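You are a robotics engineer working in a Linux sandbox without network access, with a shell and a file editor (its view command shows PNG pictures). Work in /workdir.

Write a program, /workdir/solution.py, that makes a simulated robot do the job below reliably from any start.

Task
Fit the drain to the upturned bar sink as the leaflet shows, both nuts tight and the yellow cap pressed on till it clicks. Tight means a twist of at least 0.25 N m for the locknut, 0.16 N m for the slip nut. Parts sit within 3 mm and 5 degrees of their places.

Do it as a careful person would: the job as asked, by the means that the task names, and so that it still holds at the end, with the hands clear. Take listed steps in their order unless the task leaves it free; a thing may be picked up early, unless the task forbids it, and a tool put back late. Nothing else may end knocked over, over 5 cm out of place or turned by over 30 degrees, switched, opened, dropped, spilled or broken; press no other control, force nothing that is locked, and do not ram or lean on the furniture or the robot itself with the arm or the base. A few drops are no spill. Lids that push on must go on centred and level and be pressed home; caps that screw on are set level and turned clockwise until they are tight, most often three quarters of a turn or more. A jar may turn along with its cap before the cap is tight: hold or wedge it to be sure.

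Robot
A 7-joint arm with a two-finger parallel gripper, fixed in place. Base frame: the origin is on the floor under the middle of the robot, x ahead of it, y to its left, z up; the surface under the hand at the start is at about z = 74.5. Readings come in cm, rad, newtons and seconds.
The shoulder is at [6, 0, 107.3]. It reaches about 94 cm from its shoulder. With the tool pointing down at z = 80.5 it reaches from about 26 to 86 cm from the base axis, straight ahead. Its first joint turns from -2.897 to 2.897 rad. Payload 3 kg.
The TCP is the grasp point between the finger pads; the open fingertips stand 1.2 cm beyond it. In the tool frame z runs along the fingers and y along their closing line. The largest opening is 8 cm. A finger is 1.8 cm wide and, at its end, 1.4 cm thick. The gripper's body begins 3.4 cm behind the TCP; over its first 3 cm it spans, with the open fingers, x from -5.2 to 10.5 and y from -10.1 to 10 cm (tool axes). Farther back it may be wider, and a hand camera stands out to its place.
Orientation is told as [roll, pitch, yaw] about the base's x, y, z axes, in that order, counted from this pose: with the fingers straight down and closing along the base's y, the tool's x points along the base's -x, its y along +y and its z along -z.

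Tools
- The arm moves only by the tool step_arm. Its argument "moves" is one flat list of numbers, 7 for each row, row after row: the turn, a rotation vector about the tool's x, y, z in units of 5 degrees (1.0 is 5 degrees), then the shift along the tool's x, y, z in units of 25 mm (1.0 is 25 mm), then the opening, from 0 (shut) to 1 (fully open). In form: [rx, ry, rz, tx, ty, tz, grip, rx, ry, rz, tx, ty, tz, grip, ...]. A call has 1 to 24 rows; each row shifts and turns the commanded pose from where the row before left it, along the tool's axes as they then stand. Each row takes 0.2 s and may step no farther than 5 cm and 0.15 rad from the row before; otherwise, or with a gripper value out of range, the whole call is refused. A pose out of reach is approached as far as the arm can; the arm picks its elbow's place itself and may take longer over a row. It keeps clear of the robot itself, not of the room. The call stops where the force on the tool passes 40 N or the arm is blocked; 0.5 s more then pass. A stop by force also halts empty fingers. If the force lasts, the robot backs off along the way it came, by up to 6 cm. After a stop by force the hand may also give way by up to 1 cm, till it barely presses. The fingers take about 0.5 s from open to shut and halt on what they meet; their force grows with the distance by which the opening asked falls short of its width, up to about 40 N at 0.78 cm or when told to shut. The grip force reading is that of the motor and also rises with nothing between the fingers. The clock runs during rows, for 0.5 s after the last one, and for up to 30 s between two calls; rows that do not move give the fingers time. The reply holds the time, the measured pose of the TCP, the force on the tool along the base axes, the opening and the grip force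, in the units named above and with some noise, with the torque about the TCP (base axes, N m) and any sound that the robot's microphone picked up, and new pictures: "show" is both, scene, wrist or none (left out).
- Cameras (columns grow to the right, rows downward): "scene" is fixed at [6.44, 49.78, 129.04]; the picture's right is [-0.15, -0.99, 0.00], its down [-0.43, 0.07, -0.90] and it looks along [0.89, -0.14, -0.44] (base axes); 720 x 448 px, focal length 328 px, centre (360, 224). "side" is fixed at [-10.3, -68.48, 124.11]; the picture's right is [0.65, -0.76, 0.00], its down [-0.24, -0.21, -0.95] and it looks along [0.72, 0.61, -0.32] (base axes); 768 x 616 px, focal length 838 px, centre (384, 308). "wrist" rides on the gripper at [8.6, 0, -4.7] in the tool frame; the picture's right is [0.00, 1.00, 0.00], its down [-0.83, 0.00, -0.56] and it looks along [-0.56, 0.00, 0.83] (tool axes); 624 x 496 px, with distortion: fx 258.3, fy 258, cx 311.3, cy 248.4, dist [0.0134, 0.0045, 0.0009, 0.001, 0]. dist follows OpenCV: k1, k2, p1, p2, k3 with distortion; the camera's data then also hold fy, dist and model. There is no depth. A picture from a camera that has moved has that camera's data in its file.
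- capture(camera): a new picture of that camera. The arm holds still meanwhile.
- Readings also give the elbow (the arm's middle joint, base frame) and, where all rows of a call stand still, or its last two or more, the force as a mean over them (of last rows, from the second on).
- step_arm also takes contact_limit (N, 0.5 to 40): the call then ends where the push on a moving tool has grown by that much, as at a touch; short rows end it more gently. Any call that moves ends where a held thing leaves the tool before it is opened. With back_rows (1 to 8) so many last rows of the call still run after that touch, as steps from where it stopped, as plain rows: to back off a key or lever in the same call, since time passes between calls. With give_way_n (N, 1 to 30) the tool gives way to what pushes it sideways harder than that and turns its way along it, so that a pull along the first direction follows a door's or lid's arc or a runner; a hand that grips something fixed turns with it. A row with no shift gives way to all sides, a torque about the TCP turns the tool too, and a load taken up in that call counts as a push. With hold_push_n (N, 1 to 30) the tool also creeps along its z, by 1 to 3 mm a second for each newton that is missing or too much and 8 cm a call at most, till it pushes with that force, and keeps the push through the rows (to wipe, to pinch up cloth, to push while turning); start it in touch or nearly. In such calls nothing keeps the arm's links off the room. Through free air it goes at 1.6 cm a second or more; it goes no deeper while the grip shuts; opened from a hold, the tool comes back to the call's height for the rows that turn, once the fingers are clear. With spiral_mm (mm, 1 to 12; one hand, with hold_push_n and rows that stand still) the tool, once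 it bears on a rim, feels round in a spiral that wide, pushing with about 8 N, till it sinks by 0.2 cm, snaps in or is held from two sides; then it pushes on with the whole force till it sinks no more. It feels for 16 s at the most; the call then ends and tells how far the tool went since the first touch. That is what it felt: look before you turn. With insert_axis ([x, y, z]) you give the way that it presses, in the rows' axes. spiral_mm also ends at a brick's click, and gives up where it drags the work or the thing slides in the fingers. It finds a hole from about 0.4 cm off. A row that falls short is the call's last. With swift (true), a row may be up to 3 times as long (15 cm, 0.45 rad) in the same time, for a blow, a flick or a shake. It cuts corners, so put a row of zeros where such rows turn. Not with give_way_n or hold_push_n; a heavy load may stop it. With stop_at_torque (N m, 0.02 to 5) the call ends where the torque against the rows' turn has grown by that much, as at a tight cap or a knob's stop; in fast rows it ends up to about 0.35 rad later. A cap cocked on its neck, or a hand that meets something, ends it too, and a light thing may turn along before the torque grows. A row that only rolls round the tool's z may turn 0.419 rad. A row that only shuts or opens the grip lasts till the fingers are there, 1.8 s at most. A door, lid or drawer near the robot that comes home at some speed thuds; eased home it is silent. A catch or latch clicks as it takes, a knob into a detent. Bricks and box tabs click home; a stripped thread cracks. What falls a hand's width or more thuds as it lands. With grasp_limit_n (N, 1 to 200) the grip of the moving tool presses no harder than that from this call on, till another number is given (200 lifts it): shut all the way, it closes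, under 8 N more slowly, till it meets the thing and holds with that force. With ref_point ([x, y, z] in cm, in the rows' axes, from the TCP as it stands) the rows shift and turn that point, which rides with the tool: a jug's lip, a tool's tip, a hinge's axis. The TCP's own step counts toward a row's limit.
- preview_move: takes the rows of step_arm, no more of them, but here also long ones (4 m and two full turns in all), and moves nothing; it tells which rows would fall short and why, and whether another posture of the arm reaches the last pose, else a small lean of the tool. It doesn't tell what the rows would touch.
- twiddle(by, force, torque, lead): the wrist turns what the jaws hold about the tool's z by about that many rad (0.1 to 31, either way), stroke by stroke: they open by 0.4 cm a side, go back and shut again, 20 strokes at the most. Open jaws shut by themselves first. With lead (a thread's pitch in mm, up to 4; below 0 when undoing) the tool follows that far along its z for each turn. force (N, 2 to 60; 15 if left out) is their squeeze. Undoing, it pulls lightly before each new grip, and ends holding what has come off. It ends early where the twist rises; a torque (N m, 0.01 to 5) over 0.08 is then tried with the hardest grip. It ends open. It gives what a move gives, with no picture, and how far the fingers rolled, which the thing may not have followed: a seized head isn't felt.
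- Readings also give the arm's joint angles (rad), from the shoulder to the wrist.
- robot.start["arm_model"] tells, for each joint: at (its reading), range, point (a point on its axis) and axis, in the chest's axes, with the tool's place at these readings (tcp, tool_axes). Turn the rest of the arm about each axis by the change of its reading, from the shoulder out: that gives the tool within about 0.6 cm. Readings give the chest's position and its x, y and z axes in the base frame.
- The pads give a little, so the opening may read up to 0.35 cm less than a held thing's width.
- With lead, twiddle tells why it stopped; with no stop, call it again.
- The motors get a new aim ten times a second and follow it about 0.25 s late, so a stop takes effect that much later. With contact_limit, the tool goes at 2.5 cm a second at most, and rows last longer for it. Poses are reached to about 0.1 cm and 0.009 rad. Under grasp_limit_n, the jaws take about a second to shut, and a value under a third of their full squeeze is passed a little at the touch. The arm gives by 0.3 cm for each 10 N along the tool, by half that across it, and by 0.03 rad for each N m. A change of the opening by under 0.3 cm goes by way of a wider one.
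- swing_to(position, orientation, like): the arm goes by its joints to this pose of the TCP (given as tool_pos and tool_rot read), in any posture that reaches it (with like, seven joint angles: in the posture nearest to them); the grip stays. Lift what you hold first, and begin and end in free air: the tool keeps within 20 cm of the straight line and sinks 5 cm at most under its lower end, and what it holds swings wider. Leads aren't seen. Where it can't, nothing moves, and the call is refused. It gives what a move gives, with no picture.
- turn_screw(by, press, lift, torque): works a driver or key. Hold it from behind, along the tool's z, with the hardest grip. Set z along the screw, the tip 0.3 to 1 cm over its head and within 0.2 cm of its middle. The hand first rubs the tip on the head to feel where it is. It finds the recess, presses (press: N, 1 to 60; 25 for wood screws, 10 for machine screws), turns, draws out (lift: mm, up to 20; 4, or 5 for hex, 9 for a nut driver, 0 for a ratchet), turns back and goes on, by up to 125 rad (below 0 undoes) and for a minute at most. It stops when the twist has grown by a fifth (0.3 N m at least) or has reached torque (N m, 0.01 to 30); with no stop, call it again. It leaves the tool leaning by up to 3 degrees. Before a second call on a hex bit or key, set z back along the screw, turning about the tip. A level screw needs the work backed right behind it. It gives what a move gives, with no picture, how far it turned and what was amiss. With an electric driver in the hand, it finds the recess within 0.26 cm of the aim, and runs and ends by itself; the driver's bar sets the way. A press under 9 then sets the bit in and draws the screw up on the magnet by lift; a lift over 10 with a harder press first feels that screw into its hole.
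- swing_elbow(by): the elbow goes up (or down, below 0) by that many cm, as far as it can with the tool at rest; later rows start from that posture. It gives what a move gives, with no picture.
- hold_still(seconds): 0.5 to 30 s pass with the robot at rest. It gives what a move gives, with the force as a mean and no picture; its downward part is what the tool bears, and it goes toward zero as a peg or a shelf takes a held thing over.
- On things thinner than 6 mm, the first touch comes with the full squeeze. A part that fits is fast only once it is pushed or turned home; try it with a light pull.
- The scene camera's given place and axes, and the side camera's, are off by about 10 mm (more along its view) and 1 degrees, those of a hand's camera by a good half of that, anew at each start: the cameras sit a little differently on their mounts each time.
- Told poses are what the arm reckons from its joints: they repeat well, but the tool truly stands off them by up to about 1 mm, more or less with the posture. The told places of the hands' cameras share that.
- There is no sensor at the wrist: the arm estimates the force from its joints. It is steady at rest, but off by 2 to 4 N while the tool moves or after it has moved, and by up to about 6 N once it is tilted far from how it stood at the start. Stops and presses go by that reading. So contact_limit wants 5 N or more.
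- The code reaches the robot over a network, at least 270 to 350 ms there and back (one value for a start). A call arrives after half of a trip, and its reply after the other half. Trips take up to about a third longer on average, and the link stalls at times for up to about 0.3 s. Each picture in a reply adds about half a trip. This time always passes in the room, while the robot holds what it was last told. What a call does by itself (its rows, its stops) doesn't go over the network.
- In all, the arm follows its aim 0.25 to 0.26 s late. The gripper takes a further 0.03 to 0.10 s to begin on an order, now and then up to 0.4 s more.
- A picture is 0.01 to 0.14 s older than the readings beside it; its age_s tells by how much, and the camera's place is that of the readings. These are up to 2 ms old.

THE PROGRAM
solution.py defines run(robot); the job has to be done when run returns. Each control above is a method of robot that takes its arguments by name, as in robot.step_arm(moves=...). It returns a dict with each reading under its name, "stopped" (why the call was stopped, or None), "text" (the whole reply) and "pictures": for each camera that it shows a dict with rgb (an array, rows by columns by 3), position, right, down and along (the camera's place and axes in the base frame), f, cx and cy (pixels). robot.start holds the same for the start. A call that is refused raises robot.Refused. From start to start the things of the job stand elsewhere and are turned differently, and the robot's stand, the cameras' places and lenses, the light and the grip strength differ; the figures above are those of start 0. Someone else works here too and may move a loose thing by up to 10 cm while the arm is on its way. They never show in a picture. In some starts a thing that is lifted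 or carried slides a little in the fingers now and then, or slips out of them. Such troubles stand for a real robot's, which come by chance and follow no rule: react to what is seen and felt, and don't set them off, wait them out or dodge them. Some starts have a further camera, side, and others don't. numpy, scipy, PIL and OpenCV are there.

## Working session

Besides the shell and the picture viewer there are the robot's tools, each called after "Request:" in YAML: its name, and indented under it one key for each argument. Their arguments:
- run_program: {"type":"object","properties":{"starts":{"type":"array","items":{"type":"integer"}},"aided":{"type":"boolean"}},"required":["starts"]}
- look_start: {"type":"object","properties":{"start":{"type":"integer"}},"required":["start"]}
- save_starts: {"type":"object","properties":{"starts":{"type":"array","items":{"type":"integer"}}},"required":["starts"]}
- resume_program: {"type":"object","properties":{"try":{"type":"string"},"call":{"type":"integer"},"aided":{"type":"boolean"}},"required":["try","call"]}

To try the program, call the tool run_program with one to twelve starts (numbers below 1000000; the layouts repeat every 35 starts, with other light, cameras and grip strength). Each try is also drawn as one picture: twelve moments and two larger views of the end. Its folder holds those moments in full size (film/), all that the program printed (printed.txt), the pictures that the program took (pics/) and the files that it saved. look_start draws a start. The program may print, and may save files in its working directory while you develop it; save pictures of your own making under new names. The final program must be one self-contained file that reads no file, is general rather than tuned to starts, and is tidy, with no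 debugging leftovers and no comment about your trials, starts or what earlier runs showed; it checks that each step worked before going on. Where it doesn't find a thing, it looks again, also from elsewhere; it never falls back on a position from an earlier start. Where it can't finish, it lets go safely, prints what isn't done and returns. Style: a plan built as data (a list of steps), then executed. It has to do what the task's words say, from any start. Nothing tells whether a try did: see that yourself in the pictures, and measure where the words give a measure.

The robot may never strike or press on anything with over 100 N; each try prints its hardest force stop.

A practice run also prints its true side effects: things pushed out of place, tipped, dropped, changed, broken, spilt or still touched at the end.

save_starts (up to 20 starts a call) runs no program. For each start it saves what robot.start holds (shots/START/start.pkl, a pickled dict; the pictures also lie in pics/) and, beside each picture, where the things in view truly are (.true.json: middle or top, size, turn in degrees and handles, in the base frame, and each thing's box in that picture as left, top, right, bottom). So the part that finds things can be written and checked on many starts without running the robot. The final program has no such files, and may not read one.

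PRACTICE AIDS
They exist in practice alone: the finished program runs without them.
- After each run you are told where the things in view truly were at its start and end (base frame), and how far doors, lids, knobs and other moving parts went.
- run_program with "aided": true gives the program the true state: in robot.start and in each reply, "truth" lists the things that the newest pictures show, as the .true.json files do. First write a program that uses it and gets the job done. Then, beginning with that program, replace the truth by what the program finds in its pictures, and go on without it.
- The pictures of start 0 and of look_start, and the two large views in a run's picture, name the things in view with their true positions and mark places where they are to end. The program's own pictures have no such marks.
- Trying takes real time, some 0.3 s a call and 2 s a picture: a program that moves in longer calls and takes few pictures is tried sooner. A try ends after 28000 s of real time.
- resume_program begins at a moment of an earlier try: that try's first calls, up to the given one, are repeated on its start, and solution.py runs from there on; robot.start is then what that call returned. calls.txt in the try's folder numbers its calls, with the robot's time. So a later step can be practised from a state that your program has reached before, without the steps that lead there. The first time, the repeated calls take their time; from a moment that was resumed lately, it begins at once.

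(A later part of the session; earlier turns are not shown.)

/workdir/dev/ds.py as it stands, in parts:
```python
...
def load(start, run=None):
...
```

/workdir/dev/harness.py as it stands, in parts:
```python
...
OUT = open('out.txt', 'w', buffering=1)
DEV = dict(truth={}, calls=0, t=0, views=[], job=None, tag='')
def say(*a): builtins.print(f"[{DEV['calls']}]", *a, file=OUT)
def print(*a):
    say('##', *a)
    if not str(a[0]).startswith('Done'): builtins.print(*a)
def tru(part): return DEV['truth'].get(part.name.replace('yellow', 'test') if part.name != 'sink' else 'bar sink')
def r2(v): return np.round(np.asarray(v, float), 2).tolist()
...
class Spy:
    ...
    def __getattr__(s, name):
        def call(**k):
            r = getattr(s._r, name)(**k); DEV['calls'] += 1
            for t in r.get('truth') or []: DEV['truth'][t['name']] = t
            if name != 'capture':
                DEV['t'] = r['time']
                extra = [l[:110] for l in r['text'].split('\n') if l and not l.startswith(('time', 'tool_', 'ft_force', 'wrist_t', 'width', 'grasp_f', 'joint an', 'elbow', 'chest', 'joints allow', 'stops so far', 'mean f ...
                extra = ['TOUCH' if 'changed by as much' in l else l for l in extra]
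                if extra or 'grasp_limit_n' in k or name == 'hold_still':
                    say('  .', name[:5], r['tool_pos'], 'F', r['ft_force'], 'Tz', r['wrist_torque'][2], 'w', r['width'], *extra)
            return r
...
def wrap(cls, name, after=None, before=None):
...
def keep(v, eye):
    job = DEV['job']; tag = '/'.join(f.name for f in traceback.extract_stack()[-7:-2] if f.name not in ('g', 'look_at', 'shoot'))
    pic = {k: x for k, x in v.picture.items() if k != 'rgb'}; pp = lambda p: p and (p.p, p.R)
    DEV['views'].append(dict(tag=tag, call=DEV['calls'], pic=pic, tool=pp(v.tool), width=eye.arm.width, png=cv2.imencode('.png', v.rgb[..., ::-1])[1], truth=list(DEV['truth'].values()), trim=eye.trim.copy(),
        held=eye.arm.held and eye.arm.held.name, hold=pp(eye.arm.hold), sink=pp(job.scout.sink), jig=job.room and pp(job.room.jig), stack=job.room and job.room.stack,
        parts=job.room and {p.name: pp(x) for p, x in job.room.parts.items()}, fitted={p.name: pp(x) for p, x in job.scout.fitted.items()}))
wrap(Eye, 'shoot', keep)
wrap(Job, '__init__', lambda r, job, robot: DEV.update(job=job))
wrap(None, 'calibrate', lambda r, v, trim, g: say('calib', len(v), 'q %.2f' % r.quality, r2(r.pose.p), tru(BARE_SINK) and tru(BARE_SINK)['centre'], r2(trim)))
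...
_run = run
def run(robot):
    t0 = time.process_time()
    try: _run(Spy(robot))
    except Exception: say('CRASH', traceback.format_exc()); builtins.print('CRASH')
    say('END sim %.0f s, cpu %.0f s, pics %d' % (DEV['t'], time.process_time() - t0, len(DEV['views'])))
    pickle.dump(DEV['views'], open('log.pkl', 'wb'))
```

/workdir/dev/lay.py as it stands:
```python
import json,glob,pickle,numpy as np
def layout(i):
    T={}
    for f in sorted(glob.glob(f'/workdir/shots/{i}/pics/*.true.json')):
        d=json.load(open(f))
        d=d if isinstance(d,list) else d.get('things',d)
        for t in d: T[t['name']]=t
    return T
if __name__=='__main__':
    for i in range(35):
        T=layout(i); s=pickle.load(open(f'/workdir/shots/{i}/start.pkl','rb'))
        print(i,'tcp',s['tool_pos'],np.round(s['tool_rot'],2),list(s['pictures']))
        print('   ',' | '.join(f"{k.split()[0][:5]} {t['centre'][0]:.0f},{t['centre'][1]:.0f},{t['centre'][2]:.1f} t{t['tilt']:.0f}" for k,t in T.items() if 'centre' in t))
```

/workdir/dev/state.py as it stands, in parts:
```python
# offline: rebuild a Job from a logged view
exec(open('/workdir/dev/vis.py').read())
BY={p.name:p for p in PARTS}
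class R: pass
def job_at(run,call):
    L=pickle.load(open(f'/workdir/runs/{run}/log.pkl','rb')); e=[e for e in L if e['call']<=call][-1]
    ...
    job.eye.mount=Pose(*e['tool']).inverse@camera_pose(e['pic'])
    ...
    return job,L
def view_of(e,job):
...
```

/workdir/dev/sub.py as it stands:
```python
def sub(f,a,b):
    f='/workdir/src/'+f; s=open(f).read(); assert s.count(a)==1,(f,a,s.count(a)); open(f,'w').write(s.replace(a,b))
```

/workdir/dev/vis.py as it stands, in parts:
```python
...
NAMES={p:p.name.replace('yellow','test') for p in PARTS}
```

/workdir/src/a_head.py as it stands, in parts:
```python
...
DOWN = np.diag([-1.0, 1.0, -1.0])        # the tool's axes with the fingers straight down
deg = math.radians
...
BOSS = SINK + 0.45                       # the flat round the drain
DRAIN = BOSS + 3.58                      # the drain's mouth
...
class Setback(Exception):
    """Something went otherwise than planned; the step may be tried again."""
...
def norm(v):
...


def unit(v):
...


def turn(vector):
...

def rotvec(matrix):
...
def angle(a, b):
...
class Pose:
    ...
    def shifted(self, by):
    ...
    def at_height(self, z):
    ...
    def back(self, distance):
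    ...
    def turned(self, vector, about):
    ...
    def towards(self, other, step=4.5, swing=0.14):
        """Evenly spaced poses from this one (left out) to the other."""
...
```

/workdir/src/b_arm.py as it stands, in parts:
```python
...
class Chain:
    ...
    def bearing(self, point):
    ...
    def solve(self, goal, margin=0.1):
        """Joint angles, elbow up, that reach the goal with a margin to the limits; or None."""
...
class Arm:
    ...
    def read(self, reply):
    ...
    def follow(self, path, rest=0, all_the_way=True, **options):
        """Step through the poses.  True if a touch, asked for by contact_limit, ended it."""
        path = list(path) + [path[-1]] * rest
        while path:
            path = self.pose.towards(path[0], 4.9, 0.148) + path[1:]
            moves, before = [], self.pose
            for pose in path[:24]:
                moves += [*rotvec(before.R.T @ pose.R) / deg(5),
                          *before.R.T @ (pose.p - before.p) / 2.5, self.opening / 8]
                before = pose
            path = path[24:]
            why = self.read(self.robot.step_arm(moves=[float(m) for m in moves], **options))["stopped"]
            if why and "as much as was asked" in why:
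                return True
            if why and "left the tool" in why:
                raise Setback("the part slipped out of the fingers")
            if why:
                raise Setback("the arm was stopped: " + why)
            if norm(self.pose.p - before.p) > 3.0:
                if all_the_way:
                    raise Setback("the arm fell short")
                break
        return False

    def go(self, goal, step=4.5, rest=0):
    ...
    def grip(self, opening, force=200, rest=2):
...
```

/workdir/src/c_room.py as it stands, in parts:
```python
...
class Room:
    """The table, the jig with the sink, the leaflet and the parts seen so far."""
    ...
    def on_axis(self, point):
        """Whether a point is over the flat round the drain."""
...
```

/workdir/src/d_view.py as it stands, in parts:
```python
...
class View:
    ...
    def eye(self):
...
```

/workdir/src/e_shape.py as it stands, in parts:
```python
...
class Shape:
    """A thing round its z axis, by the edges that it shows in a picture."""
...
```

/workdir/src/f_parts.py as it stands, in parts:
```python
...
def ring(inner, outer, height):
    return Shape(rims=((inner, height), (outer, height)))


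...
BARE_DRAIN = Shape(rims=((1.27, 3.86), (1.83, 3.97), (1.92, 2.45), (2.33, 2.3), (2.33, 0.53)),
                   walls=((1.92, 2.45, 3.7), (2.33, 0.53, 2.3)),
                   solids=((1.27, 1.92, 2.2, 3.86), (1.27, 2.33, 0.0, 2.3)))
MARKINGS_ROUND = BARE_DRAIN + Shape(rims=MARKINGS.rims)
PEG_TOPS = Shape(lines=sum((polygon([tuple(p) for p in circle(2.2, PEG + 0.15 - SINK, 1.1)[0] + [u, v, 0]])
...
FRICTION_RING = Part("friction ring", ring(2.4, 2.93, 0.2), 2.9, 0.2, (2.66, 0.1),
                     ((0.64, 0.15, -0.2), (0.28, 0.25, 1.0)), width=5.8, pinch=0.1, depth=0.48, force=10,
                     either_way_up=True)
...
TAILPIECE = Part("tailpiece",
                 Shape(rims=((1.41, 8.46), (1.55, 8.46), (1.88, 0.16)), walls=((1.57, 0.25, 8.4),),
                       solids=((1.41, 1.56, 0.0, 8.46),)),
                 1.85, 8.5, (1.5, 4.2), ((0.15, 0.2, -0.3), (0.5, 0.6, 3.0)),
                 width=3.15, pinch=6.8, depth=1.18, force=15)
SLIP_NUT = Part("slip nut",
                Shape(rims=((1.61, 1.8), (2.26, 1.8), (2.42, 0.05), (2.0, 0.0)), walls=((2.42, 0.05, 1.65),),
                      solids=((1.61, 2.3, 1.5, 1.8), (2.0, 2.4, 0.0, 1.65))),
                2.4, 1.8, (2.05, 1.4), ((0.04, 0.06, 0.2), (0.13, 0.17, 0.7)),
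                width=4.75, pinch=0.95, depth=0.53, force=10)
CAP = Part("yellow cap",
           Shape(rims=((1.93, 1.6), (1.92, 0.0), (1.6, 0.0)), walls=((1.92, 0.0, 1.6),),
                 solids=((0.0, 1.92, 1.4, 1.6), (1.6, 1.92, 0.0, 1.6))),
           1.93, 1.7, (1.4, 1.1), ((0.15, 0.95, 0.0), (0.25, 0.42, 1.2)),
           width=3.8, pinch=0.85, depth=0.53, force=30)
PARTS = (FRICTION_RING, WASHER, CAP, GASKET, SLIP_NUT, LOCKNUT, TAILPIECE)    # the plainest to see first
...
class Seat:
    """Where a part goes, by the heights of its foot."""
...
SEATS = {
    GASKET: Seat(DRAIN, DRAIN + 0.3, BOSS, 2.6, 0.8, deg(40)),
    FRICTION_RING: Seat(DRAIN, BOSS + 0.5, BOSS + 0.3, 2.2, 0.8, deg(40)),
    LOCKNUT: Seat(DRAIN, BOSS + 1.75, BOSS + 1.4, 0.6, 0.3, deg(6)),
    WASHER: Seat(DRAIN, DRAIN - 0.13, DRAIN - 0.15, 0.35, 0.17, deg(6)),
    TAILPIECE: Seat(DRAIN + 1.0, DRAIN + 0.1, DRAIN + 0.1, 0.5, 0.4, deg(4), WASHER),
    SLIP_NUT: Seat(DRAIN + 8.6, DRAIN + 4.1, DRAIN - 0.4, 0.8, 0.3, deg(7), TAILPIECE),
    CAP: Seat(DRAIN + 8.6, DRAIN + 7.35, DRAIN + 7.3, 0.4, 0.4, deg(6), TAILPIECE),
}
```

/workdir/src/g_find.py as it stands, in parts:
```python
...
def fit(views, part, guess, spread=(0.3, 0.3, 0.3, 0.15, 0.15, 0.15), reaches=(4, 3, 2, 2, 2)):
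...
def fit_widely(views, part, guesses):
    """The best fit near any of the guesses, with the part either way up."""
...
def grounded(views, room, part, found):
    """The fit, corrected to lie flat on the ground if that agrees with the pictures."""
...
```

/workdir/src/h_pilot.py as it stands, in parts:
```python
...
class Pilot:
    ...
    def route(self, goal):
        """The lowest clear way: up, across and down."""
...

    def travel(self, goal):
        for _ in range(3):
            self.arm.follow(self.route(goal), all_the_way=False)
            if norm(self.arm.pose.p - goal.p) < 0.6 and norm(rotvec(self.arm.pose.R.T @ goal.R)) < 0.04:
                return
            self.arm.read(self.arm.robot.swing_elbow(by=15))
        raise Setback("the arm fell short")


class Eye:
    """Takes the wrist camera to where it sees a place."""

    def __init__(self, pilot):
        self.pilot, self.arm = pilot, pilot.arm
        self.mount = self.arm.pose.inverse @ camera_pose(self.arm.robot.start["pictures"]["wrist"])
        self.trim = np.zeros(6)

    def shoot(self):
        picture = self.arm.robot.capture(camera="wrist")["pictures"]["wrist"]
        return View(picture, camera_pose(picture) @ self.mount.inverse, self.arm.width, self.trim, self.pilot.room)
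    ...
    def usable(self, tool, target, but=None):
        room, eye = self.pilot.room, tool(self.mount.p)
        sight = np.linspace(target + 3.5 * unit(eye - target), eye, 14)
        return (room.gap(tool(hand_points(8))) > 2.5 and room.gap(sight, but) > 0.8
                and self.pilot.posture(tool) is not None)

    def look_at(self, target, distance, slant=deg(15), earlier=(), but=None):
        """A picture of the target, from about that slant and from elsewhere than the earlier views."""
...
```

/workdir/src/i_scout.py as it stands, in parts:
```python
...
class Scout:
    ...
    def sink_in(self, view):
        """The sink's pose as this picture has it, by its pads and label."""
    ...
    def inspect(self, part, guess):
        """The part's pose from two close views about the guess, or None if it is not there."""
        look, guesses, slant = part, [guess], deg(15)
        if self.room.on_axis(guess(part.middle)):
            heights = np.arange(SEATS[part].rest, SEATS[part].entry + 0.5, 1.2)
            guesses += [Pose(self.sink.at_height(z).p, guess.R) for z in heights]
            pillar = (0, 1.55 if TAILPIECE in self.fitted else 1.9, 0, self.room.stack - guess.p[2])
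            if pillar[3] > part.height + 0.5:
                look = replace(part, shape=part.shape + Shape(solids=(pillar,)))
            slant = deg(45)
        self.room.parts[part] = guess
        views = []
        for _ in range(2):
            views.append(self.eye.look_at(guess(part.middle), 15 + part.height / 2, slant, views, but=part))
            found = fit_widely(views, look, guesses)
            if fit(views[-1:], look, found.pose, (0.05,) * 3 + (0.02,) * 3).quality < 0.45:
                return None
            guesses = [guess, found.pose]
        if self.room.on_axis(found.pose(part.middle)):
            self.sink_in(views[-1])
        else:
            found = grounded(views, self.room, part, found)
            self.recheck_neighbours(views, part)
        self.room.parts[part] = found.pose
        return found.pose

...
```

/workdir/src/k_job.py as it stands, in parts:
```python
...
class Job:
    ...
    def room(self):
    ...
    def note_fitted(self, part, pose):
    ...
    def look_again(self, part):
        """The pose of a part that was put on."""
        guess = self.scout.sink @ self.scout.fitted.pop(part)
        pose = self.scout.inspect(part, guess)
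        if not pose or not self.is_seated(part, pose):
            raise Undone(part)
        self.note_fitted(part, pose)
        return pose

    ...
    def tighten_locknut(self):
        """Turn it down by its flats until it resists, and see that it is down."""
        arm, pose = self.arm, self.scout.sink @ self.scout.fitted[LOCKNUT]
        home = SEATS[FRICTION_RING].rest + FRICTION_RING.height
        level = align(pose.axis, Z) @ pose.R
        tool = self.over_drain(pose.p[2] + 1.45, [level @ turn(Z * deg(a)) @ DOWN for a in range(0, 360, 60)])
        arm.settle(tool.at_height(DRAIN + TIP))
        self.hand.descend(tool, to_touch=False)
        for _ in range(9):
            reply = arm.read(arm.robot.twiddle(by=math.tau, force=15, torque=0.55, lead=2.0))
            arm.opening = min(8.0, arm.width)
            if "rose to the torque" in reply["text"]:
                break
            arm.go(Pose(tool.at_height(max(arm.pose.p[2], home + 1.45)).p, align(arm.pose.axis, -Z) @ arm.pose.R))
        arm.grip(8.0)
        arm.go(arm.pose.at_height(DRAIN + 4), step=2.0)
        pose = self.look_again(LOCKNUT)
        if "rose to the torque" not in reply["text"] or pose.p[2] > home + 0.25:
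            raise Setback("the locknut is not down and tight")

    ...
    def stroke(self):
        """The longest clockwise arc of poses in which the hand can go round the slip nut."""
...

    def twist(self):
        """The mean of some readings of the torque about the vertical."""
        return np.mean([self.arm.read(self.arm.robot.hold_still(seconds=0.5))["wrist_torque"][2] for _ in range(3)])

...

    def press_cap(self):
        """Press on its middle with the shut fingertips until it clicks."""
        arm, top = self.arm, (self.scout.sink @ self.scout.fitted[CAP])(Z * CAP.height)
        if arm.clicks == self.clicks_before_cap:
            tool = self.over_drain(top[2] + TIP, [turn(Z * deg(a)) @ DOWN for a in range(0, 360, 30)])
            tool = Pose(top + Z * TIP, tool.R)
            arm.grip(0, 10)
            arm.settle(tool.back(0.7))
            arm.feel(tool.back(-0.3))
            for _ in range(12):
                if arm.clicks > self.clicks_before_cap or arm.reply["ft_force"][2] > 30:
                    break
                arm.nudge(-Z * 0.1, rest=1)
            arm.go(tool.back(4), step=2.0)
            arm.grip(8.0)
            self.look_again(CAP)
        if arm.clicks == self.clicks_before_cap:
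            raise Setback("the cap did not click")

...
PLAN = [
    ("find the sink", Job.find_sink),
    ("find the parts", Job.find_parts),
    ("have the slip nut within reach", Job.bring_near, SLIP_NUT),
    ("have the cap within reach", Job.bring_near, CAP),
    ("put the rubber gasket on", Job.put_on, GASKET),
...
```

```bash
cd /workdir/dev; python3 - <<'E'
from sub import sub
sub('f_parts.py','''    return Shape(rims=((inner, height), (outer, height)))''','''    return Shape(rims=((inner, height), (outer, height), (inner, 0.0), (outer, 0.0)),
                 solids=((inner, outer, 0.0, height),))''')
sub('h_pilot.py','''        sight = np.linspace(target + 3.5 * unit(eye - target), eye, 14)
''','''        sight = np.linspace(target + (7.0 if room.on_axis(target) else 3.5) * unit(eye - target), eye, 14)
''')
sub('h_pilot.py','''    def travel(self, goal):
        for _ in range(3):
            self.arm.follow(self.route(goal), all_the_way=False)
            if norm(self.arm.pose.p - goal.p) < 0.6 and norm(rotvec(self.arm.pose.R.T @ goal.R)) < 0.04:
                return
            self.arm.read(self.arm.robot.swing_elbow(by=15))
        raise Setback("the arm fell short")
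''','''    def travel(self, goal):
        for _ in range(2):
            self.arm.follow(self.route(goal), all_the_way=False)
            if norm(self.arm.pose.p - goal.p) < 0.6 and norm(rotvec(self.arm.pose.R.T @ goal.R)) < 0.04:
                return
            self.untangle()
        raise Setback("the arm fell short")

    def untangle(self):
        """Go up high and take a plain posture there, with all joints far from their ends."""
        arm = self.arm
        heading = turn(Z * self.chain.bearing(arm.pose.p))
        plain = Pose(self.chain.shoulder + heading @ [50, 0, 14], heading @ DOWN)
        for goal in (arm.pose.shifted(Z * 8), Pose(plain.p, arm.pose.R)):
            arm.follow(arm.pose.towards(goal), all_the_way=False)
        arm.read(arm.robot.swing_to(position=plain.p.tolist(),
                                    orientation=Rotation.from_matrix(plain.R @ DOWN).as_euler("xyz").tolist(),
                                    like=self.chain.solve(plain).tolist()))
''')
sub('i_scout.py','''        look, guesses, slant = part, [guess], deg(15)
        if self.room.on_axis(guess(part.middle)):
            heights = np.arange(SEATS[part].rest, SEATS[part].entry + 0.5, 1.2)
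            guesses += [Pose(self.sink.at_height(z).p, guess.R) for z in heights]
            pillar = (0, 1.55 if TAILPIECE in self.fitted else 1.9, 0, self.room.stack - guess.p[2])
            if pillar[3] > part.height + 0.5:
                look = replace(part, shape=part.shape + Shape(solids=(pillar,)))
            slant = deg(45)
        self.room.parts[part] = guess
        views = []
        for _ in range(2):
            views.append(self.eye.look_at(guess(part.middle), 15 + part.height / 2, slant, views, but=part))
            found = fit_widely(views, look, guesses)
            if fit(views[-1:], look, found.pose, (0.05,) * 3 + (0.02,) * 3).quality < 0.45:
                return None
            guesses = [guess, found.pose]
        if self.room.on_axis(found.pose(part.middle)):
            self.sink_in(views[-1])
        else:
            found = grounded(views, self.room, part, found)
''','''        on_drain, guesses, views = self.room.on_axis(guess(part.middle)), [guess], []
        if on_drain:
            heights = np.arange(SEATS[part].rest, SEATS[part].entry + 0.5, 1.2)
            guesses += [Pose(self.sink.at_height(z).p, guess.R) for z in heights]
        if part not in self.fitted:
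            self.room.parts[part] = guess
        for _ in range(2):
            view = self.eye.look_at(guess(part.middle), 15 + part.height / 2, deg(45 if on_drain else 15), views, part)
            if on_drain:
                view.screen = (DRAIN_AND_PIPE if TAILPIECE in self.fitted else BARE_DRAIN), self.sink_in(view).p
            views.append(view)
            found = fit_widely(views, part, guesses)
            if fit([view], part, found.pose, (0.05,) * 3 + (0.02,) * 3).quality < 0.45:
                return None
            guesses = [guess, found.pose]
        if not on_drain:
            found = grounded(views, self.room, part, found)
''')
sub('f_parts.py','''MARKINGS_ROUND =''','''DRAIN_AND_PIPE = BARE_DRAIN + Shape(solids=((0.0, 1.5, 4.0, 12.6),))
MARKINGS_ROUND =''')
sub('k_job.py','''        guess = self.scout.sink @ self.scout.fitted.pop(part)
        pose = self.scout.inspect(part, guess)
''','''        pose = self.scout.inspect(part, self.scout.sink @ self.scout.fitted[part])
''')
E
python3 - <<'E'
s=open('harness.py').read()
s=s.replace("""def print(*a):
    say('##', *a)
    if not str(a[0]).startswith('Done'): builtins.print(*a)
""","""class Abort(BaseException): pass
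pp = lambda p: p and (p.p, p.R)
def print(*a):
    say('##', *a); job = DEV['job']
    if str(a[0]).startswith('Done'):
        DEV['states'][DEV['calls']] = dict(done=a[1], sink=pp(job.scout.sink), jig=pp(job.room.jig), stack=job.room.stack, trim=job.eye.trim.copy(), mount=pp(job.eye.mount), start=DEV['start'],
            parts={p.name: pp(x) for p, x in job.room.parts.items()}, fitted={p.name: pp(x) for p, x in job.scout.fitted.items()}, clicked=job.arm.clicks - job.clicks_before_cap)
        pickle.dump(DEV['states'], open('states.pkl', 'wb'))
    else:
        builtins.print(*a); DEV['setbacks'] += 1
        if DEV['setbacks'] > MAX_SETBACKS: raise Abort
MAX_SETBACKS, MAX_TIME, RESUME, EXPERIMENT = 7, 1700, None, None
""")
s=s.replace("job=None, tag='')","job=None, tag='', states={}, setbacks=0)")
s=s.replace("""                DEV['t'] = r['time']
""","""                DEV['t'] = r['time']
                if r['time'] > MAX_TIME: raise Abort
                if 'out of reach' in r['text'] or abs(r['joint angles'][2]) > 0.8: say('  joints', r2(r['joint angles']))
""")
s=s.replace("; pp = lambda p: p and (p.p, p.R)\n    DEV","\n    DEV")
s=s.replace("wrap(Job, '__init__', lambda r, job, robot: DEV.update(job=job))","""def restore(r, job, robot):
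    DEV['job'] = job
    if RESUME:
        e, by = DEV['state'], {p.name: p for p in PARTS}
        job.arm.read(robot._r.start if 'joint angles' in robot._r.start else robot.hold_still(seconds=0.5)); job.eye.mount = Pose(*e['mount']); job.eye.trim[:] = e['trim']
        job.pilot.room = Room(Pose(*e['jig'])); job.scout.sink = Pose(*e['sink']); job.room.stack = e['stack']; job.arm.clicks = e['clicked']; job.clicks_before_cap = 0
        job.room.parts = {by[k]: Pose(*v) for k, v in e['parts'].items()}; job.scout.fitted = {by[k]: Pose(*v) for k, v in e['fitted'].items()}
        for i in range([s[0] for s in PLAN].index(e['done']) + 1): PLAN[i] = ('skip', lambda job: None)
        DEV['calls'] = RESUME[1]
    if EXPERIMENT: EXPERIMENT(job); raise Abort
wrap(Job, '__init__', restore)""")
s=s.replace("""    try: _run(Spy(robot))
""","""    spy = Spy(robot)
    if RESUME: DEV['state'] = pickle.load(open(f'/workdir/runs/{RESUME[0]}/states.pkl', 'rb'))[RESUME[1]]; spy.start = DEV['state']['start']
    DEV['start'] = {k: v for k, v in spy.start.items() if k != 'pictures'}
    DEV['start']['pictures'] = {'wrist': {k: v for k, v in spy.start['pictures']['wrist'].items() if k != 'rgb'}}
    try: _run(spy)
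    except Abort: say('ABORT'); builtins.print('ABORT')
""")
s=s.replace("say('##', *a); job = DEV['job']\n    if str(a[0]).startswith('Done'):","if a[-1] == 'skip': return\n    say('##', *a); job = DEV['job']\n    if str(a[0]).startswith('Done'):")
open('harness.py','w').write(s)
E
cd ..; grep -n "Done: put the slip nut on" runs/030_start[245]/out.txt | head -4
cat > /tmp/mk.py <<'E'
exec(open('/workdir/dev/state.py').read())
import re
for run in ('030_start4','030_start5'):
    call=int(re.search(r'\[(\d+)\] ## Done: put the slip nut on',open(f'runs/{run}/out.txt').read())[1])
    job,L=job_at(run,call); job.note_fitted(SLIP_NUT,job.room.parts[SLIP_NUT].shifted(Z*.5)); pp=lambda p:(p.p,p.R)
    st=job.arm.robot.start; st={**st,'pictures':{'wrist':{k:v for k,v in st['pictures']['wrist'].items() if k!='rgb'}}}
    pickle.dump({call:dict(done='put the slip nut on',sink=pp(job.scout.sink), jig=pp(job.room.jig), stack=job.room.stack, trim=job.eye.trim.copy(), mount=pp(job.eye.mount), start=st,
            parts={p.name: pp(x) for p, x in job.room.parts.items()}, fitted={p.name: pp(x) for p, x in job.scout.fitted.items()}, clicked=0)},open(f'runs/{run}/states.pkl','wb')); print(run,call)
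E
python3 /tmp/mk.py
cat > dev/x1.py <<'E'
RESUME = ('030_start5', CALL)
def EXPERIMENT(job):
    arm, poses = job.arm, job.stroke(); robot = arm.robot
    def az(): return math.degrees(angle(poses[0].axis * [1, 1, 0], arm.pose.axis * [1, 1, 0]))
    def turnby(path, limit):
        moves, before = [], arm.pose
        for pose in path:
            moves += [*rotvec(before.R.T @ pose.R) / deg(5), *before.R.T @ (pose.p - before.p) / 2.5, arm.opening / 8]; before = pose
        return arm.read(robot.step_arm(moves=[float(m) for m in moves], stop_at_torque=limit))
    job.pilot.travel(poses[0].back(7)); arm.grip(6.6); arm.follow(arm.pose.towards(poses[0], 0.5), contact_limit=9)
    for k in range(30):
        limit = (0.25, 0.4, 0.32)[k % 3]; slow = k % 2
        arm.go(poses[1]); arm.grip(0, 25, rest=3); t0 = arm.reply['wrist_torque'][2]
        path = poses[2:] if not slow else [p for a, b in zip(poses[1:5], poses[2:6]) for p in a.towards(b, 1, deg(2.1))] + poses[6:]
        r = turnby(path, limit); t1 = r['wrist_torque'][2]; a = az(); why = r['stopped']
        t2 = arm.read(robot.hold_still(seconds=0.5))['wrist_torque'][2]
        arm.grip(6.6, rest=1); t3 = arm.reply['wrist_torque'][2]
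        robot.capture(camera='wrist'); T = DEV['truth']
        say('RES', k, 'lim', limit, 'slow', slow, 'az %.0f' % a, 'T', t0, t1, t2, 'open', t3, 'nut', T['slip nut']['yaw'], T['slip nut']['centre'][2], 'sink', T.get('bar sink', {}).get('yaw'), why and why[:70])
        arm.follow(poses[:max(1, round(a / 6))][::-1])
E
sed -i "s/CALL/$(grep -m1 'Done: put the slip nut on' runs/030_start5/out.txt | sed 's/\[\([0-9]*\)\].*/\1/')/" dev/x1.py; head -1 dev/x1.py; dev/build dev/x1.py
```

```text
runs/030_start2/out.txt:145:[307] ## Done: put the slip nut on
runs/030_start4/out.txt:164:[364] ## Done: put the slip nut on
runs/030_start5/out.txt:137:[277] ## Done: put the slip nut on
runs/030_start5/out.txt:454:[985] ## Done: put the slip nut on
030_start4 364
030_start5 277
RESUME = ('030_start5', 277)
1754 solution.py
```

Request:
resume_program:
  try: "runs/030_start5"
  call: 277
  aided: true

```text
start 5: the program ran to its end; ended at 1055 s after 214 calls; force stops 0; side effects: none; picture: runs/031_start5/film.png
truly, at the start (base frame, cm): rubber gasket middle [64.5, 27.0, 76.6], turned -90.0 degrees; friction ring middle [74.0, 27.0, 76.6], turned -90.0 degrees; flanged washer middle [81.4, -15.4, 76.3], turned 165.0 degrees; tailpiece middle [58.7, -25.0, 78.7], turned -125.0 degrees; locknut middle [74.5, 38.0, 76.2], turned -106.0 degrees; slip nut middle [54.3, 5.5, 75.4], turned 11.0 degrees; test cap middle [78.8, -23.7, 76.2], turned -131.0 degrees; bar sink middle [72.0, 8.0, 82.9], turned -90.0 degrees
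truly, at the end (base frame, cm): rubber gasket middle [72.0, 7.9, 86.6], turned -93.0 degrees; friction ring middle [71.9, 7.9, 86.9], turned -94.0 degrees; tailpiece middle [72.0, 7.9, 94.4], turned -126.0 degrees; locknut middle [72.0, 7.9, 87.5], turned -117.0 degrees; slip nut middle [72.0, 7.9, 89.9], turned 9.0 degrees; test cap middle [69.8, -18.1, 76.5], turned -127.0 degrees; bar sink middle [72.0, 7.9, 82.9], turned -93.0 degrees; sink jig board middle [72.0, 7.9, 75.7], turned -91.0 degrees; drain leaflet middle [98.9, 37.6, 87.8], turned -87.0 degrees
ABORT
```

```bash
cd /workdir; grep "RES\|joints\|END" runs/031_start5/out.txt | cut -c1-200
```

```text
[287] RES 0 lim 0.25 slow 0 az 78 T -0.11 -0.08 -0.14 open 0.01 nut -62.0 90.5 sink -93.0 None
[294] RES 1 lim 0.4 slow 1 az 78 T -0.17 -0.19 -0.09 open -0.06 nut -135.0 90.5 sink -92.0 None
[301] RES 2 lim 0.32 slow 0 az 78 T 0.0 -0.21 -0.17 open -0.18 nut 152.0 90.4 sink -92.0 None
[308] RES 3 lim 0.25 slow 1 az 78 T -0.32 -0.2 -0.17 open -0.09 nut 81.0 90.4 sink -92.0 None
[315] RES 4 lim 0.4 slow 0 az 78 T -0.12 0.1 0.03 open 0.03 nut 10.0 90.3 sink -92.0 None
[322] RES 5 lim 0.32 slow 1 az 78 T -0.34 -0.04 -0.02 open -0.22 nut -63.0 90.3 sink -92.0 None
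[329] RES 6 lim 0.25 slow 0 az 78 T -0.21 -0.12 -0.11 open 0.01 nut -134.0 90.3 sink -92.0 None
[336] RES 7 lim 0.4 slow 1 az 78 T -0.23 -0.12 -0.06 open -0.21 nut 153.0 90.2 sink -92.0 None
[343] RES 8 lim 0.32 slow 0 az 79 T -0.2 0.05 0.03 open 0.1 nut 81.0 90.2 sink -92.0 None
[350] RES 9 lim 0.25 slow 1 az 78 T -0.19 -0.06 -0.13 open -0.11 nut 9.0 90.1 sink -92.0 None
[357] RES 10 lim 0.4 slow 0 az 78 T -0.31 -0.09 -0.03 open -0.04 nut -63.0 90.1 sink -92.0 None
[364] RES 11 lim 0.32 slow 1 az 78 T -0.49 -0.1 -0.09 open -0.15 nut -135.0 90.0 sink -92.0 None
[371] RES 12 lim 0.25 slow 0 az 78 T -0.29 -0.07 -0.09 open -0.19 nut 153.0 90.0 sink -92.0 None
[378] RES 13 lim 0.4 slow 1 az 78 T -0.22 0.13 0.09 open 0.18 nut 80.0 90.0 sink -92.0 None
[385] RES 14 lim 0.32 slow 0 az 78 T -0.18 0.1 -0.01 open -0.17 nut 9.0 89.9 sink -93.0 stopped in row 12: the torque grew by the amount asked; the commanded 
[392] RES 15 lim 0.25 slow 1 az 9 T -0.27 -0.27 -0.33 open -0.28 nut 10.0 89.9 sink -93.0 stopped in row 3: the torque grew by the amount asked; the commanded p
[399] RES 16 lim 0.4 slow 0 az 56 T -0.42 -0.21 -0.17 open -0.24 nut 11.0 89.9 sink -93.0 stopped in row 9: the torque grew by the amount asked; the commanded p
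[406] RES 17 lim 0.32 slow 1 az 22 T -0.11 -0.36 -0.26 open -0.27 nut 10.0 89.9 sink -93.0 stopped in row 10: the torque grew by the amount asked; the commanded 
[413] RES 18 lim 0.25 slow 0 az 21 T -0.05 -0.28 -0.24 open -0.13 nut 10.0 89.9 sink -93.0 stopped in row 4: the torque grew by the amount asked; the commanded p
[420] RES 19 lim 0.4 slow 1 az 19 T -0.17 -0.27 -0.49 open -0.26 nut 10.0 89.9 sink -93.0 stopped in row 8: the torque grew by the amount asked; the commanded p
[427] RES 20 lim 0.32 slow 0 az 20 T -0.11 -0.12 -0.19 open -0.08 nut 9.0 89.9 sink -93.0 stopped in row 3: the torque grew by the amount asked; the commanded p
[434] RES 21 lim 0.25 slow 1 az 21 T -0.23 -0.24 -0.34 open -0.27 nut 10.0 89.9 sink -93.0 stopped in row 10: the torque grew by the amount asked; the commanded 
[441] RES 22 lim 0.4 slow 0 az 20 T -0.23 -0.39 -0.37 open -0.25 nut 10.0 89.9 sink -93.0 stopped in row 3: the torque grew by the amount asked; the commanded p
[448] RES 23 lim 0.32 slow 1 az 19 T -0.27 -0.16 -0.1 open -0.13 nut 9.0 89.9 sink -93.0 stopped in row 8: the torque grew by the amount asked; the commanded p
[455] RES 24 lim 0.25 slow 0 az 8 T -0.18 0.1 -0.16 open -0.14 nut 14.0 89.9 sink -93.0 stopped in row 2: the torque grew by the amount asked; the commanded p
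[462] RES 25 lim 0.4 slow 1 az 78 T 0.0 0.23 0.13 open -0.18 nut 9.0 89.9 sink -93.0 None
[469] RES 26 lim 0.32 slow 0 az 21 T -0.16 -0.18 -0.24 open -0.35 nut 10.0 89.9 sink -93.0 stopped in row 3: the torque grew by the amount asked; the commanded p
[476] RES 27 lim 0.25 slow 1 az 20 T -0.19 -0.32 -0.44 open -0.38 nut 10.0 89.9 sink -93.0 stopped in row 9: the torque grew by the amount asked; the commanded p
[483] RES 28 lim 0.4 slow 0 az 77 T -0.19 0.01 0.03 open -0.09 nut 9.0 89.9 sink -93.0 stopped in row 12: the torque grew by the amount asked; the commanded 
[490] RES 29 lim 0.32 slow 1 az 9 T -0.36 -0.17 -0.42 open -0.31 nut 9.0 89.9 sink -93.0 stopped in row 3: the torque grew by the amount asked; the commanded p
[491] END sim 1054 s, cpu 1 s, pics 0
```

```bash
cd /workdir; ls runs | head -40 | tr '\n' ' '; for r in 016 017 018; do echo == $r; grep -i "nut\|Tz\|RES" runs/${r}_start0/out.txt | cut -c1-170 | tail -n 32; done
```

```text
003_start0 004_start0 005_start0 006_start0 007_start0 008_start0 009_start0 010_start0 011_start0 012_start0 013_start0 014_start0 015_start0 016_start0 017_start0 018_start0 019_start0 020_start0 021_start0 021_start105 021_start140 021_start175 021_start35 021_start70 022_start0 022_start105 022_start140 022_start175 022_start210 022_start245 022_start35 022_start70 023_start0 023_start105 023_start35 023_start70 024_start0 024_start105 024_start35 024_start70 == 016
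   TRUTH locknut ([67.0, -7.0, 87.5], 119.0, 0, [87.0, 88.0])
== 017
0 w 4.78 8.0 Tz -0.03 [-0.12] 0.0 F [-2.6, 3.1, 3.2] [0.3, -1.4, 3.3] nut [67.1, -7.0, 90.5] -85.0 sink ([67.1, -7.0], -92.0) ([67.0, -7.0], -90.0)
1 w 4.81 8.5 Tz 0.01 [-0.02] -0.2 F [2.3, -2.4, 2.8] [0.5, 0.2, 3.3] nut [67.0, -7.0, 90.5] -159.0 sink ([67.0, -7.0], -92.0) ([67.0, -7.0], -90.0)
2 w 4.78 7.0 Tz 0.04 [-0.22] -0.19 F [0.6, 1.4, 3.6] [-0.4, -0.3, 5.1] nut [67.0, -7.0, 90.4] 125.0 sink ([67.0, -7.0], -92.0) ([67.0, -7.0], -90.0)
3 w 4.77 7.7 Tz 0.29 [-0.03] -0.2 F [0.9, -2.7, 4.3] [0.3, 0.4, 4.9] nut [67.1, -7.0, 90.4] 53.0 sink ([67.1, -7.0], -92.0) ([67.0, -7.0], -90.0)
4 w 4.81 6.3 Tz 0.06 [-0.03] -0.06 F [1.1, 1.5, 4.3] [-0.2, 0.4, 4.4] nut [67.0, -7.0, 90.3] -22.0 sink ([67.0, -7.0], -92.0) ([67.0, -7.0], -90.0)
5 w 4.81 8.6 Tz -0.18 [0.06] 0.23 F [3.2, -0.8, 3.0] [-0.4, -1.9, 2.7] nut [67.0, -7.0, 90.3] -97.0 sink ([67.0, -7.0], -92.0) ([67.0, -7.0], -90.0)
6 w 4.75 5.2 Tz 0.13 [-0.01] -0.1 F [1.3, -4.1, 3.8] [1.4, 0.0, 3.7] nut [67.0, -7.0, 90.3] -172.0 sink ([67.0, -7.0], -92.0) ([67.0, -7.0], -90.0)
7 w 4.8 6.6 Tz 0.18 [0.0] 0.01 F [1.6, 0.6, 3.7] [1.3, -0.2, 4.0] nut [67.0, -7.0, 90.2] 114.0 sink ([67.0, -7.0], -92.0) ([67.0, -7.0], -90.0)
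8 w 4.8 9.1 Tz 0.05 [0.09] -0.04 F [1.6, 1.7, 3.5] [1.0, -1.3, 3.9] nut [67.1, -7.0, 90.2] 38.0 sink ([67.1, -7.0], -92.0) ([67.0, -7.0], -90.0)
9 w 4.75 5.0 Tz 0.21 [-0.01] -0.01 F [1.3, -0.2, 2.6] [1.1, -1.0, 3.3] nut [67.1, -7.0, 90.1] -37.0 sink ([67.1, -7.0], -92.0) ([67.0, -7.0], -90.0)
10 w 4.8 6.0 Tz 0.14 [-0.01] 0.1 F [3.1, -1.2, 3.3] [1.4, -0.2, 4.1] nut [67.0, -7.0, 90.1] -112.0 sink ([67.0, -7.0], -92.0) ([67.0, -7.0], -90.0)
11 w 4.81 9.0 Tz -0.07 [-0.15] -0.06 F [0.8, 2.4, 3.6] [0.3, 0.4, 4.6] nut [67.1, -7.0, 90.0] 173.0 sink ([67.1, -7.0], -92.0) ([67.0, -7.0], -90.0)
12 w 4.73 12.3 Tz 0.15 [0.18] -0.09 F [4.0, 0.6, 2.1] [1.2, 0.2, 3.3] nut [67.0, -7.0, 90.0] 98.0 sink ([67.0, -7.0], -92.0) ([67.0, -7.0], -90.0)
13 w 4.8 6.2 Tz 0.06 [-0.02] 0.01 F [3.7, -0.2, 2.9] [1.1, -0.5, 2.1] nut [67.0, -7.0, 89.9] 24.0 sink ([67.0, -7.0], -92.0) ([67.0, -7.0], -90.0)
14 w 4.8 8.4 Tz 0.16 [-0.03] -0.23 F [4.1, -2.5, 2.5] [0.6, 0.1, 2.8] nut [67.0, -7.0, 89.9] -11.0 sink ([67.0, -7.0], -93.0) ([67.0, -7.0], -90.0)
15 w 4.78 9.4 Tz -0.21 [0.07, 0.0, 0.15, 0.27, 0.25, 0.13, 0.1, 0.19] 0.01 F [3.3, 0.6, 2.2] [1.2, -1.7, 2.3] nut [67.0, -7.0, 89.9] -11.0 sink ([67.0, -7.0], -93.0) ([67
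16 w 4.8 10.5 Tz -0.02 [-0.02, 0.38, 0.4, 0.54, 0.16, 0.47, 0.33, 0.22] 0.11 F [2.7, 0.9, 1.9] [1.7, -1.0, 0.7] nut [67.0, -7.0, 89.9] -11.0 sink ([67.0, -7.0], -93.0) ([
17 w 4.78 6.9 Tz 0.06 [0.31, 0.3, 0.44, 0.17, 0.31, 0.53, 0.49, 0.54] 0.26 F [-1.8, -1.0, 2.4] [2.6, -1.5, 1.5] nut [67.0, -7.0, 89.9] -11.0 sink ([67.0, -7.0], -93.0) ([
18 w 4.76 20.0 Tz 0.09 [0.22, 0.38, 0.7, 0.64, 0.57, 0.73, 0.57, 0.61] 0.19 F [0.6, 3.7, 2.9] [1.2, 0.7, 1.3] nut [67.0, -7.0, 89.9] -11.0 sink ([67.0, -7.0], -93.0) ([67
19 w 4.75 26.6 Tz -0.02 [0.63, 0.46, 0.67, 0.78, 0.85, 0.73, 0.7, 0.55] 0.08 F [3.8, -1.3, 1.2] [2.1, 0.1, 2.8] nut [67.0, -7.0, 89.9] -11.0 sink ([67.0, -7.0], -93.0) ([
20 w 4.73 39.6 Tz -0.04 [0.56, 0.99, 0.98, 1.26, 1.17, 1.02, 0.73, 0.78] 0.13 F [3.7, 0.8, 1.7] [1.9, -1.7, 4.2] nut [67.0, -7.0, 89.9] -11.0 sink ([67.0, -7.0], -93.0) (
== 018
[25] press t=632.6 p=[67.01, -7.03, 99.86] rot=[-0.005, -0.012, -0.525] F=[-3.3, 0.2, 5.4] T=[-0.21, -0.11, -0.03] w=0.0 gf=31.1
[27] press t=634.3 p=[67.01, -7.03, 99.85] rot=[-0.005, -0.014, -0.525] F=[-4.1, 1.1, 8.6] T=[-0.28, -0.1, -0.04] w=0.0 gf=30.9
[29] press t=636.0 p=[67.04, -7.01, 99.84] rot=[-0.005, -0.016, -0.525] F=[-5.7, -0.1, 17.8] T=[-0.35, 0.05, 0.0] w=0.0 gf=31.2
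[31] press t=637.6 p=[67.0, -7.03, 99.82] rot=[-0.003, -0.019, -0.525] F=[-6.3, -1.4, 27.9] T=[-0.18, 0.15, -0.01] w=0.0 gf=31.1
[33] press t=639.5 p=[67.1, -7.01, 99.86] rot=[-0.007, -0.014, -0.525] F=[-2.7, 0.1, 7.2] T=[-0.3, 0.03, 0.07] w=0.0 gf=0.0 stopped in row 1: the force on the tool passed
```

```bash
cd /workdir
cd dev; python3 - <<'E'
from sub import sub
s=open('../src/k_job.py').read()
a=s.index('    def twist(self):'); b=s.index('    def press_cap(self):')
s=s[:a]+'''    def regrip_slip_nut(self, arc):
        """Go back with open fingers, and grip one step into the arc, where the joints' friction has turned."""
        self.arm.grip(6.6, rest=1)
        self.arm.follow(self.arm.pose.towards(arc[0]) + arc[:2])
        self.arm.grip(0, 25, rest=3)
        if abs(self.arm.width - SLIP_NUT.width) > 0.35:
            raise Setback("the fingers missed the slip nut")

    def tighten_slip_nut(self):
        """Turn it from the side, stroke by stroke, until it resists three times running."""
        arm, arc, firm = self.arm, self.stroke(), 0
        self.pilot.travel(arc[0].back(7))
        arm.grip(6.6, rest=1)
        if arm.follow(arm.pose.towards(arc[0], 0.5), contact_limit=9):
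            raise Setback("the fingers met something beside the slip nut")
        for _ in range(300 // (len(arc) - 2)):
            self.regrip_slip_nut(arc)
            if firm == 3:
                arm.follow(arc[2:7])     # a stop by torque draws the hand back, so the last stroke has none
                break
            firm = firm + 1 if arm.follow(arc[2:9] if firm else arc[2:], stop_at_torque=0.27) else 0
        else:
            firm = 0
        arm.grip(6.6)
        arm.go(arm.pose.back(7), step=2.0)
        arm.grip(8.0, rest=0)
        if self.look_again(SLIP_NUT).p[2] > SLIP_NUT_HOME + 0.17 or not firm:
            raise Setback("the slip nut is not down and tight")

'''+s[b:]
open('../src/k_job.py','w').write(s)
sub('b_arm.py','''            if why and "as much as was asked" in why:''','''            if why and ("as much as was asked" in why or "by the amount asked" in why):''')
sub('b_arm.py','''True if a touch, asked for by contact_limit, ended it.''','''True if a limit of contact or torque, given in the options, ended it.''')
sub('f_parts.py','''    CAP: Seat(DRAIN + 8.6, DRAIN + 7.35, DRAIN + 7.3, 0.4, 0.4, deg(6), TAILPIECE),
}
''','''    CAP: Seat(DRAIN + 8.6, DRAIN + 7.35, DRAIN + 7.3, 0.4, 0.4, deg(6), TAILPIECE),
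}
LOCKNUT_HOME = BOSS + 0.5                # the heights of the nuts' feet when they are screwed down
SLIP_NUT_HOME = DRAIN - 1.1
''')
sub('k_job.py','''        home = SEATS[FRICTION_RING].rest + FRICTION_RING.height
''','')
sub('k_job.py','max(arm.pose.p[2], home + 1.45)','max(arm.pose.p[2], LOCKNUT_HOME + 1.45)')
sub('k_job.py','pose.p[2] > home + 0.25','pose.p[2] > LOCKNUT_HOME + 0.2')
E
cd ..; cat > dev/alltruth.py <<'E'
exec(open('/workdir/dev/state.py').read())
from lay import layout
out={}
for i in range(35):
    T={}
    for f in sorted(glob.glob(f'/workdir/runs/0[2-9][0-9]_start*/log.pkl'),reverse=True):
        n=int(f.split('start')[1].split('/')[0])
        if n%35!=i or int(f.split('/')[-2][:3])<26: continue
        try: L=pickle.load(open(f,'rb'))
        except Exception: continue
        for e in L[:16][::-1]:
            if isinstance(e,dict) and e.get('call',0)<32:
                for t in e['truth']: T[t['name']]=t
    for k in range(3): 
        if os.path.exists(f'/workdir/shots/{i+35*k}'): T.update(layout(i+35*k))
    out[i]=T; print(i,[n for n in list(NAMES.values())+['bar sink'] if n not in T],end=' ')
pickle.dump(out,open('/workdir/dev/truths.pkl','wb'))
E
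python3 dev/alltruth.py; ls shots | tr '\n' ' '
```

```text
0 [] 1 [] 2 [] 3 [] 4 [] 5 [] 6 [] 7 [] 8 [] 9 [] 10 [] 11 ['bar sink'] 12 [] 13 [] 14 [] 15 [] 16 [] 17 ['bar sink'] 18 [] 19 ['bar sink'] 20 [] 21 [] 22 [] 23 [] 24 [] 25 [] 26 [] 27 [] 28 [] 29 [] 30 [] 31 [] 32 [] 33 [] 34 [] 0 1 10 11 12 13 14 15 16 17 18 19 2 20 21 22 23 24 25 26 27 28 29 3 30 31 32 33 34 4 5 6 7 8 9 
```

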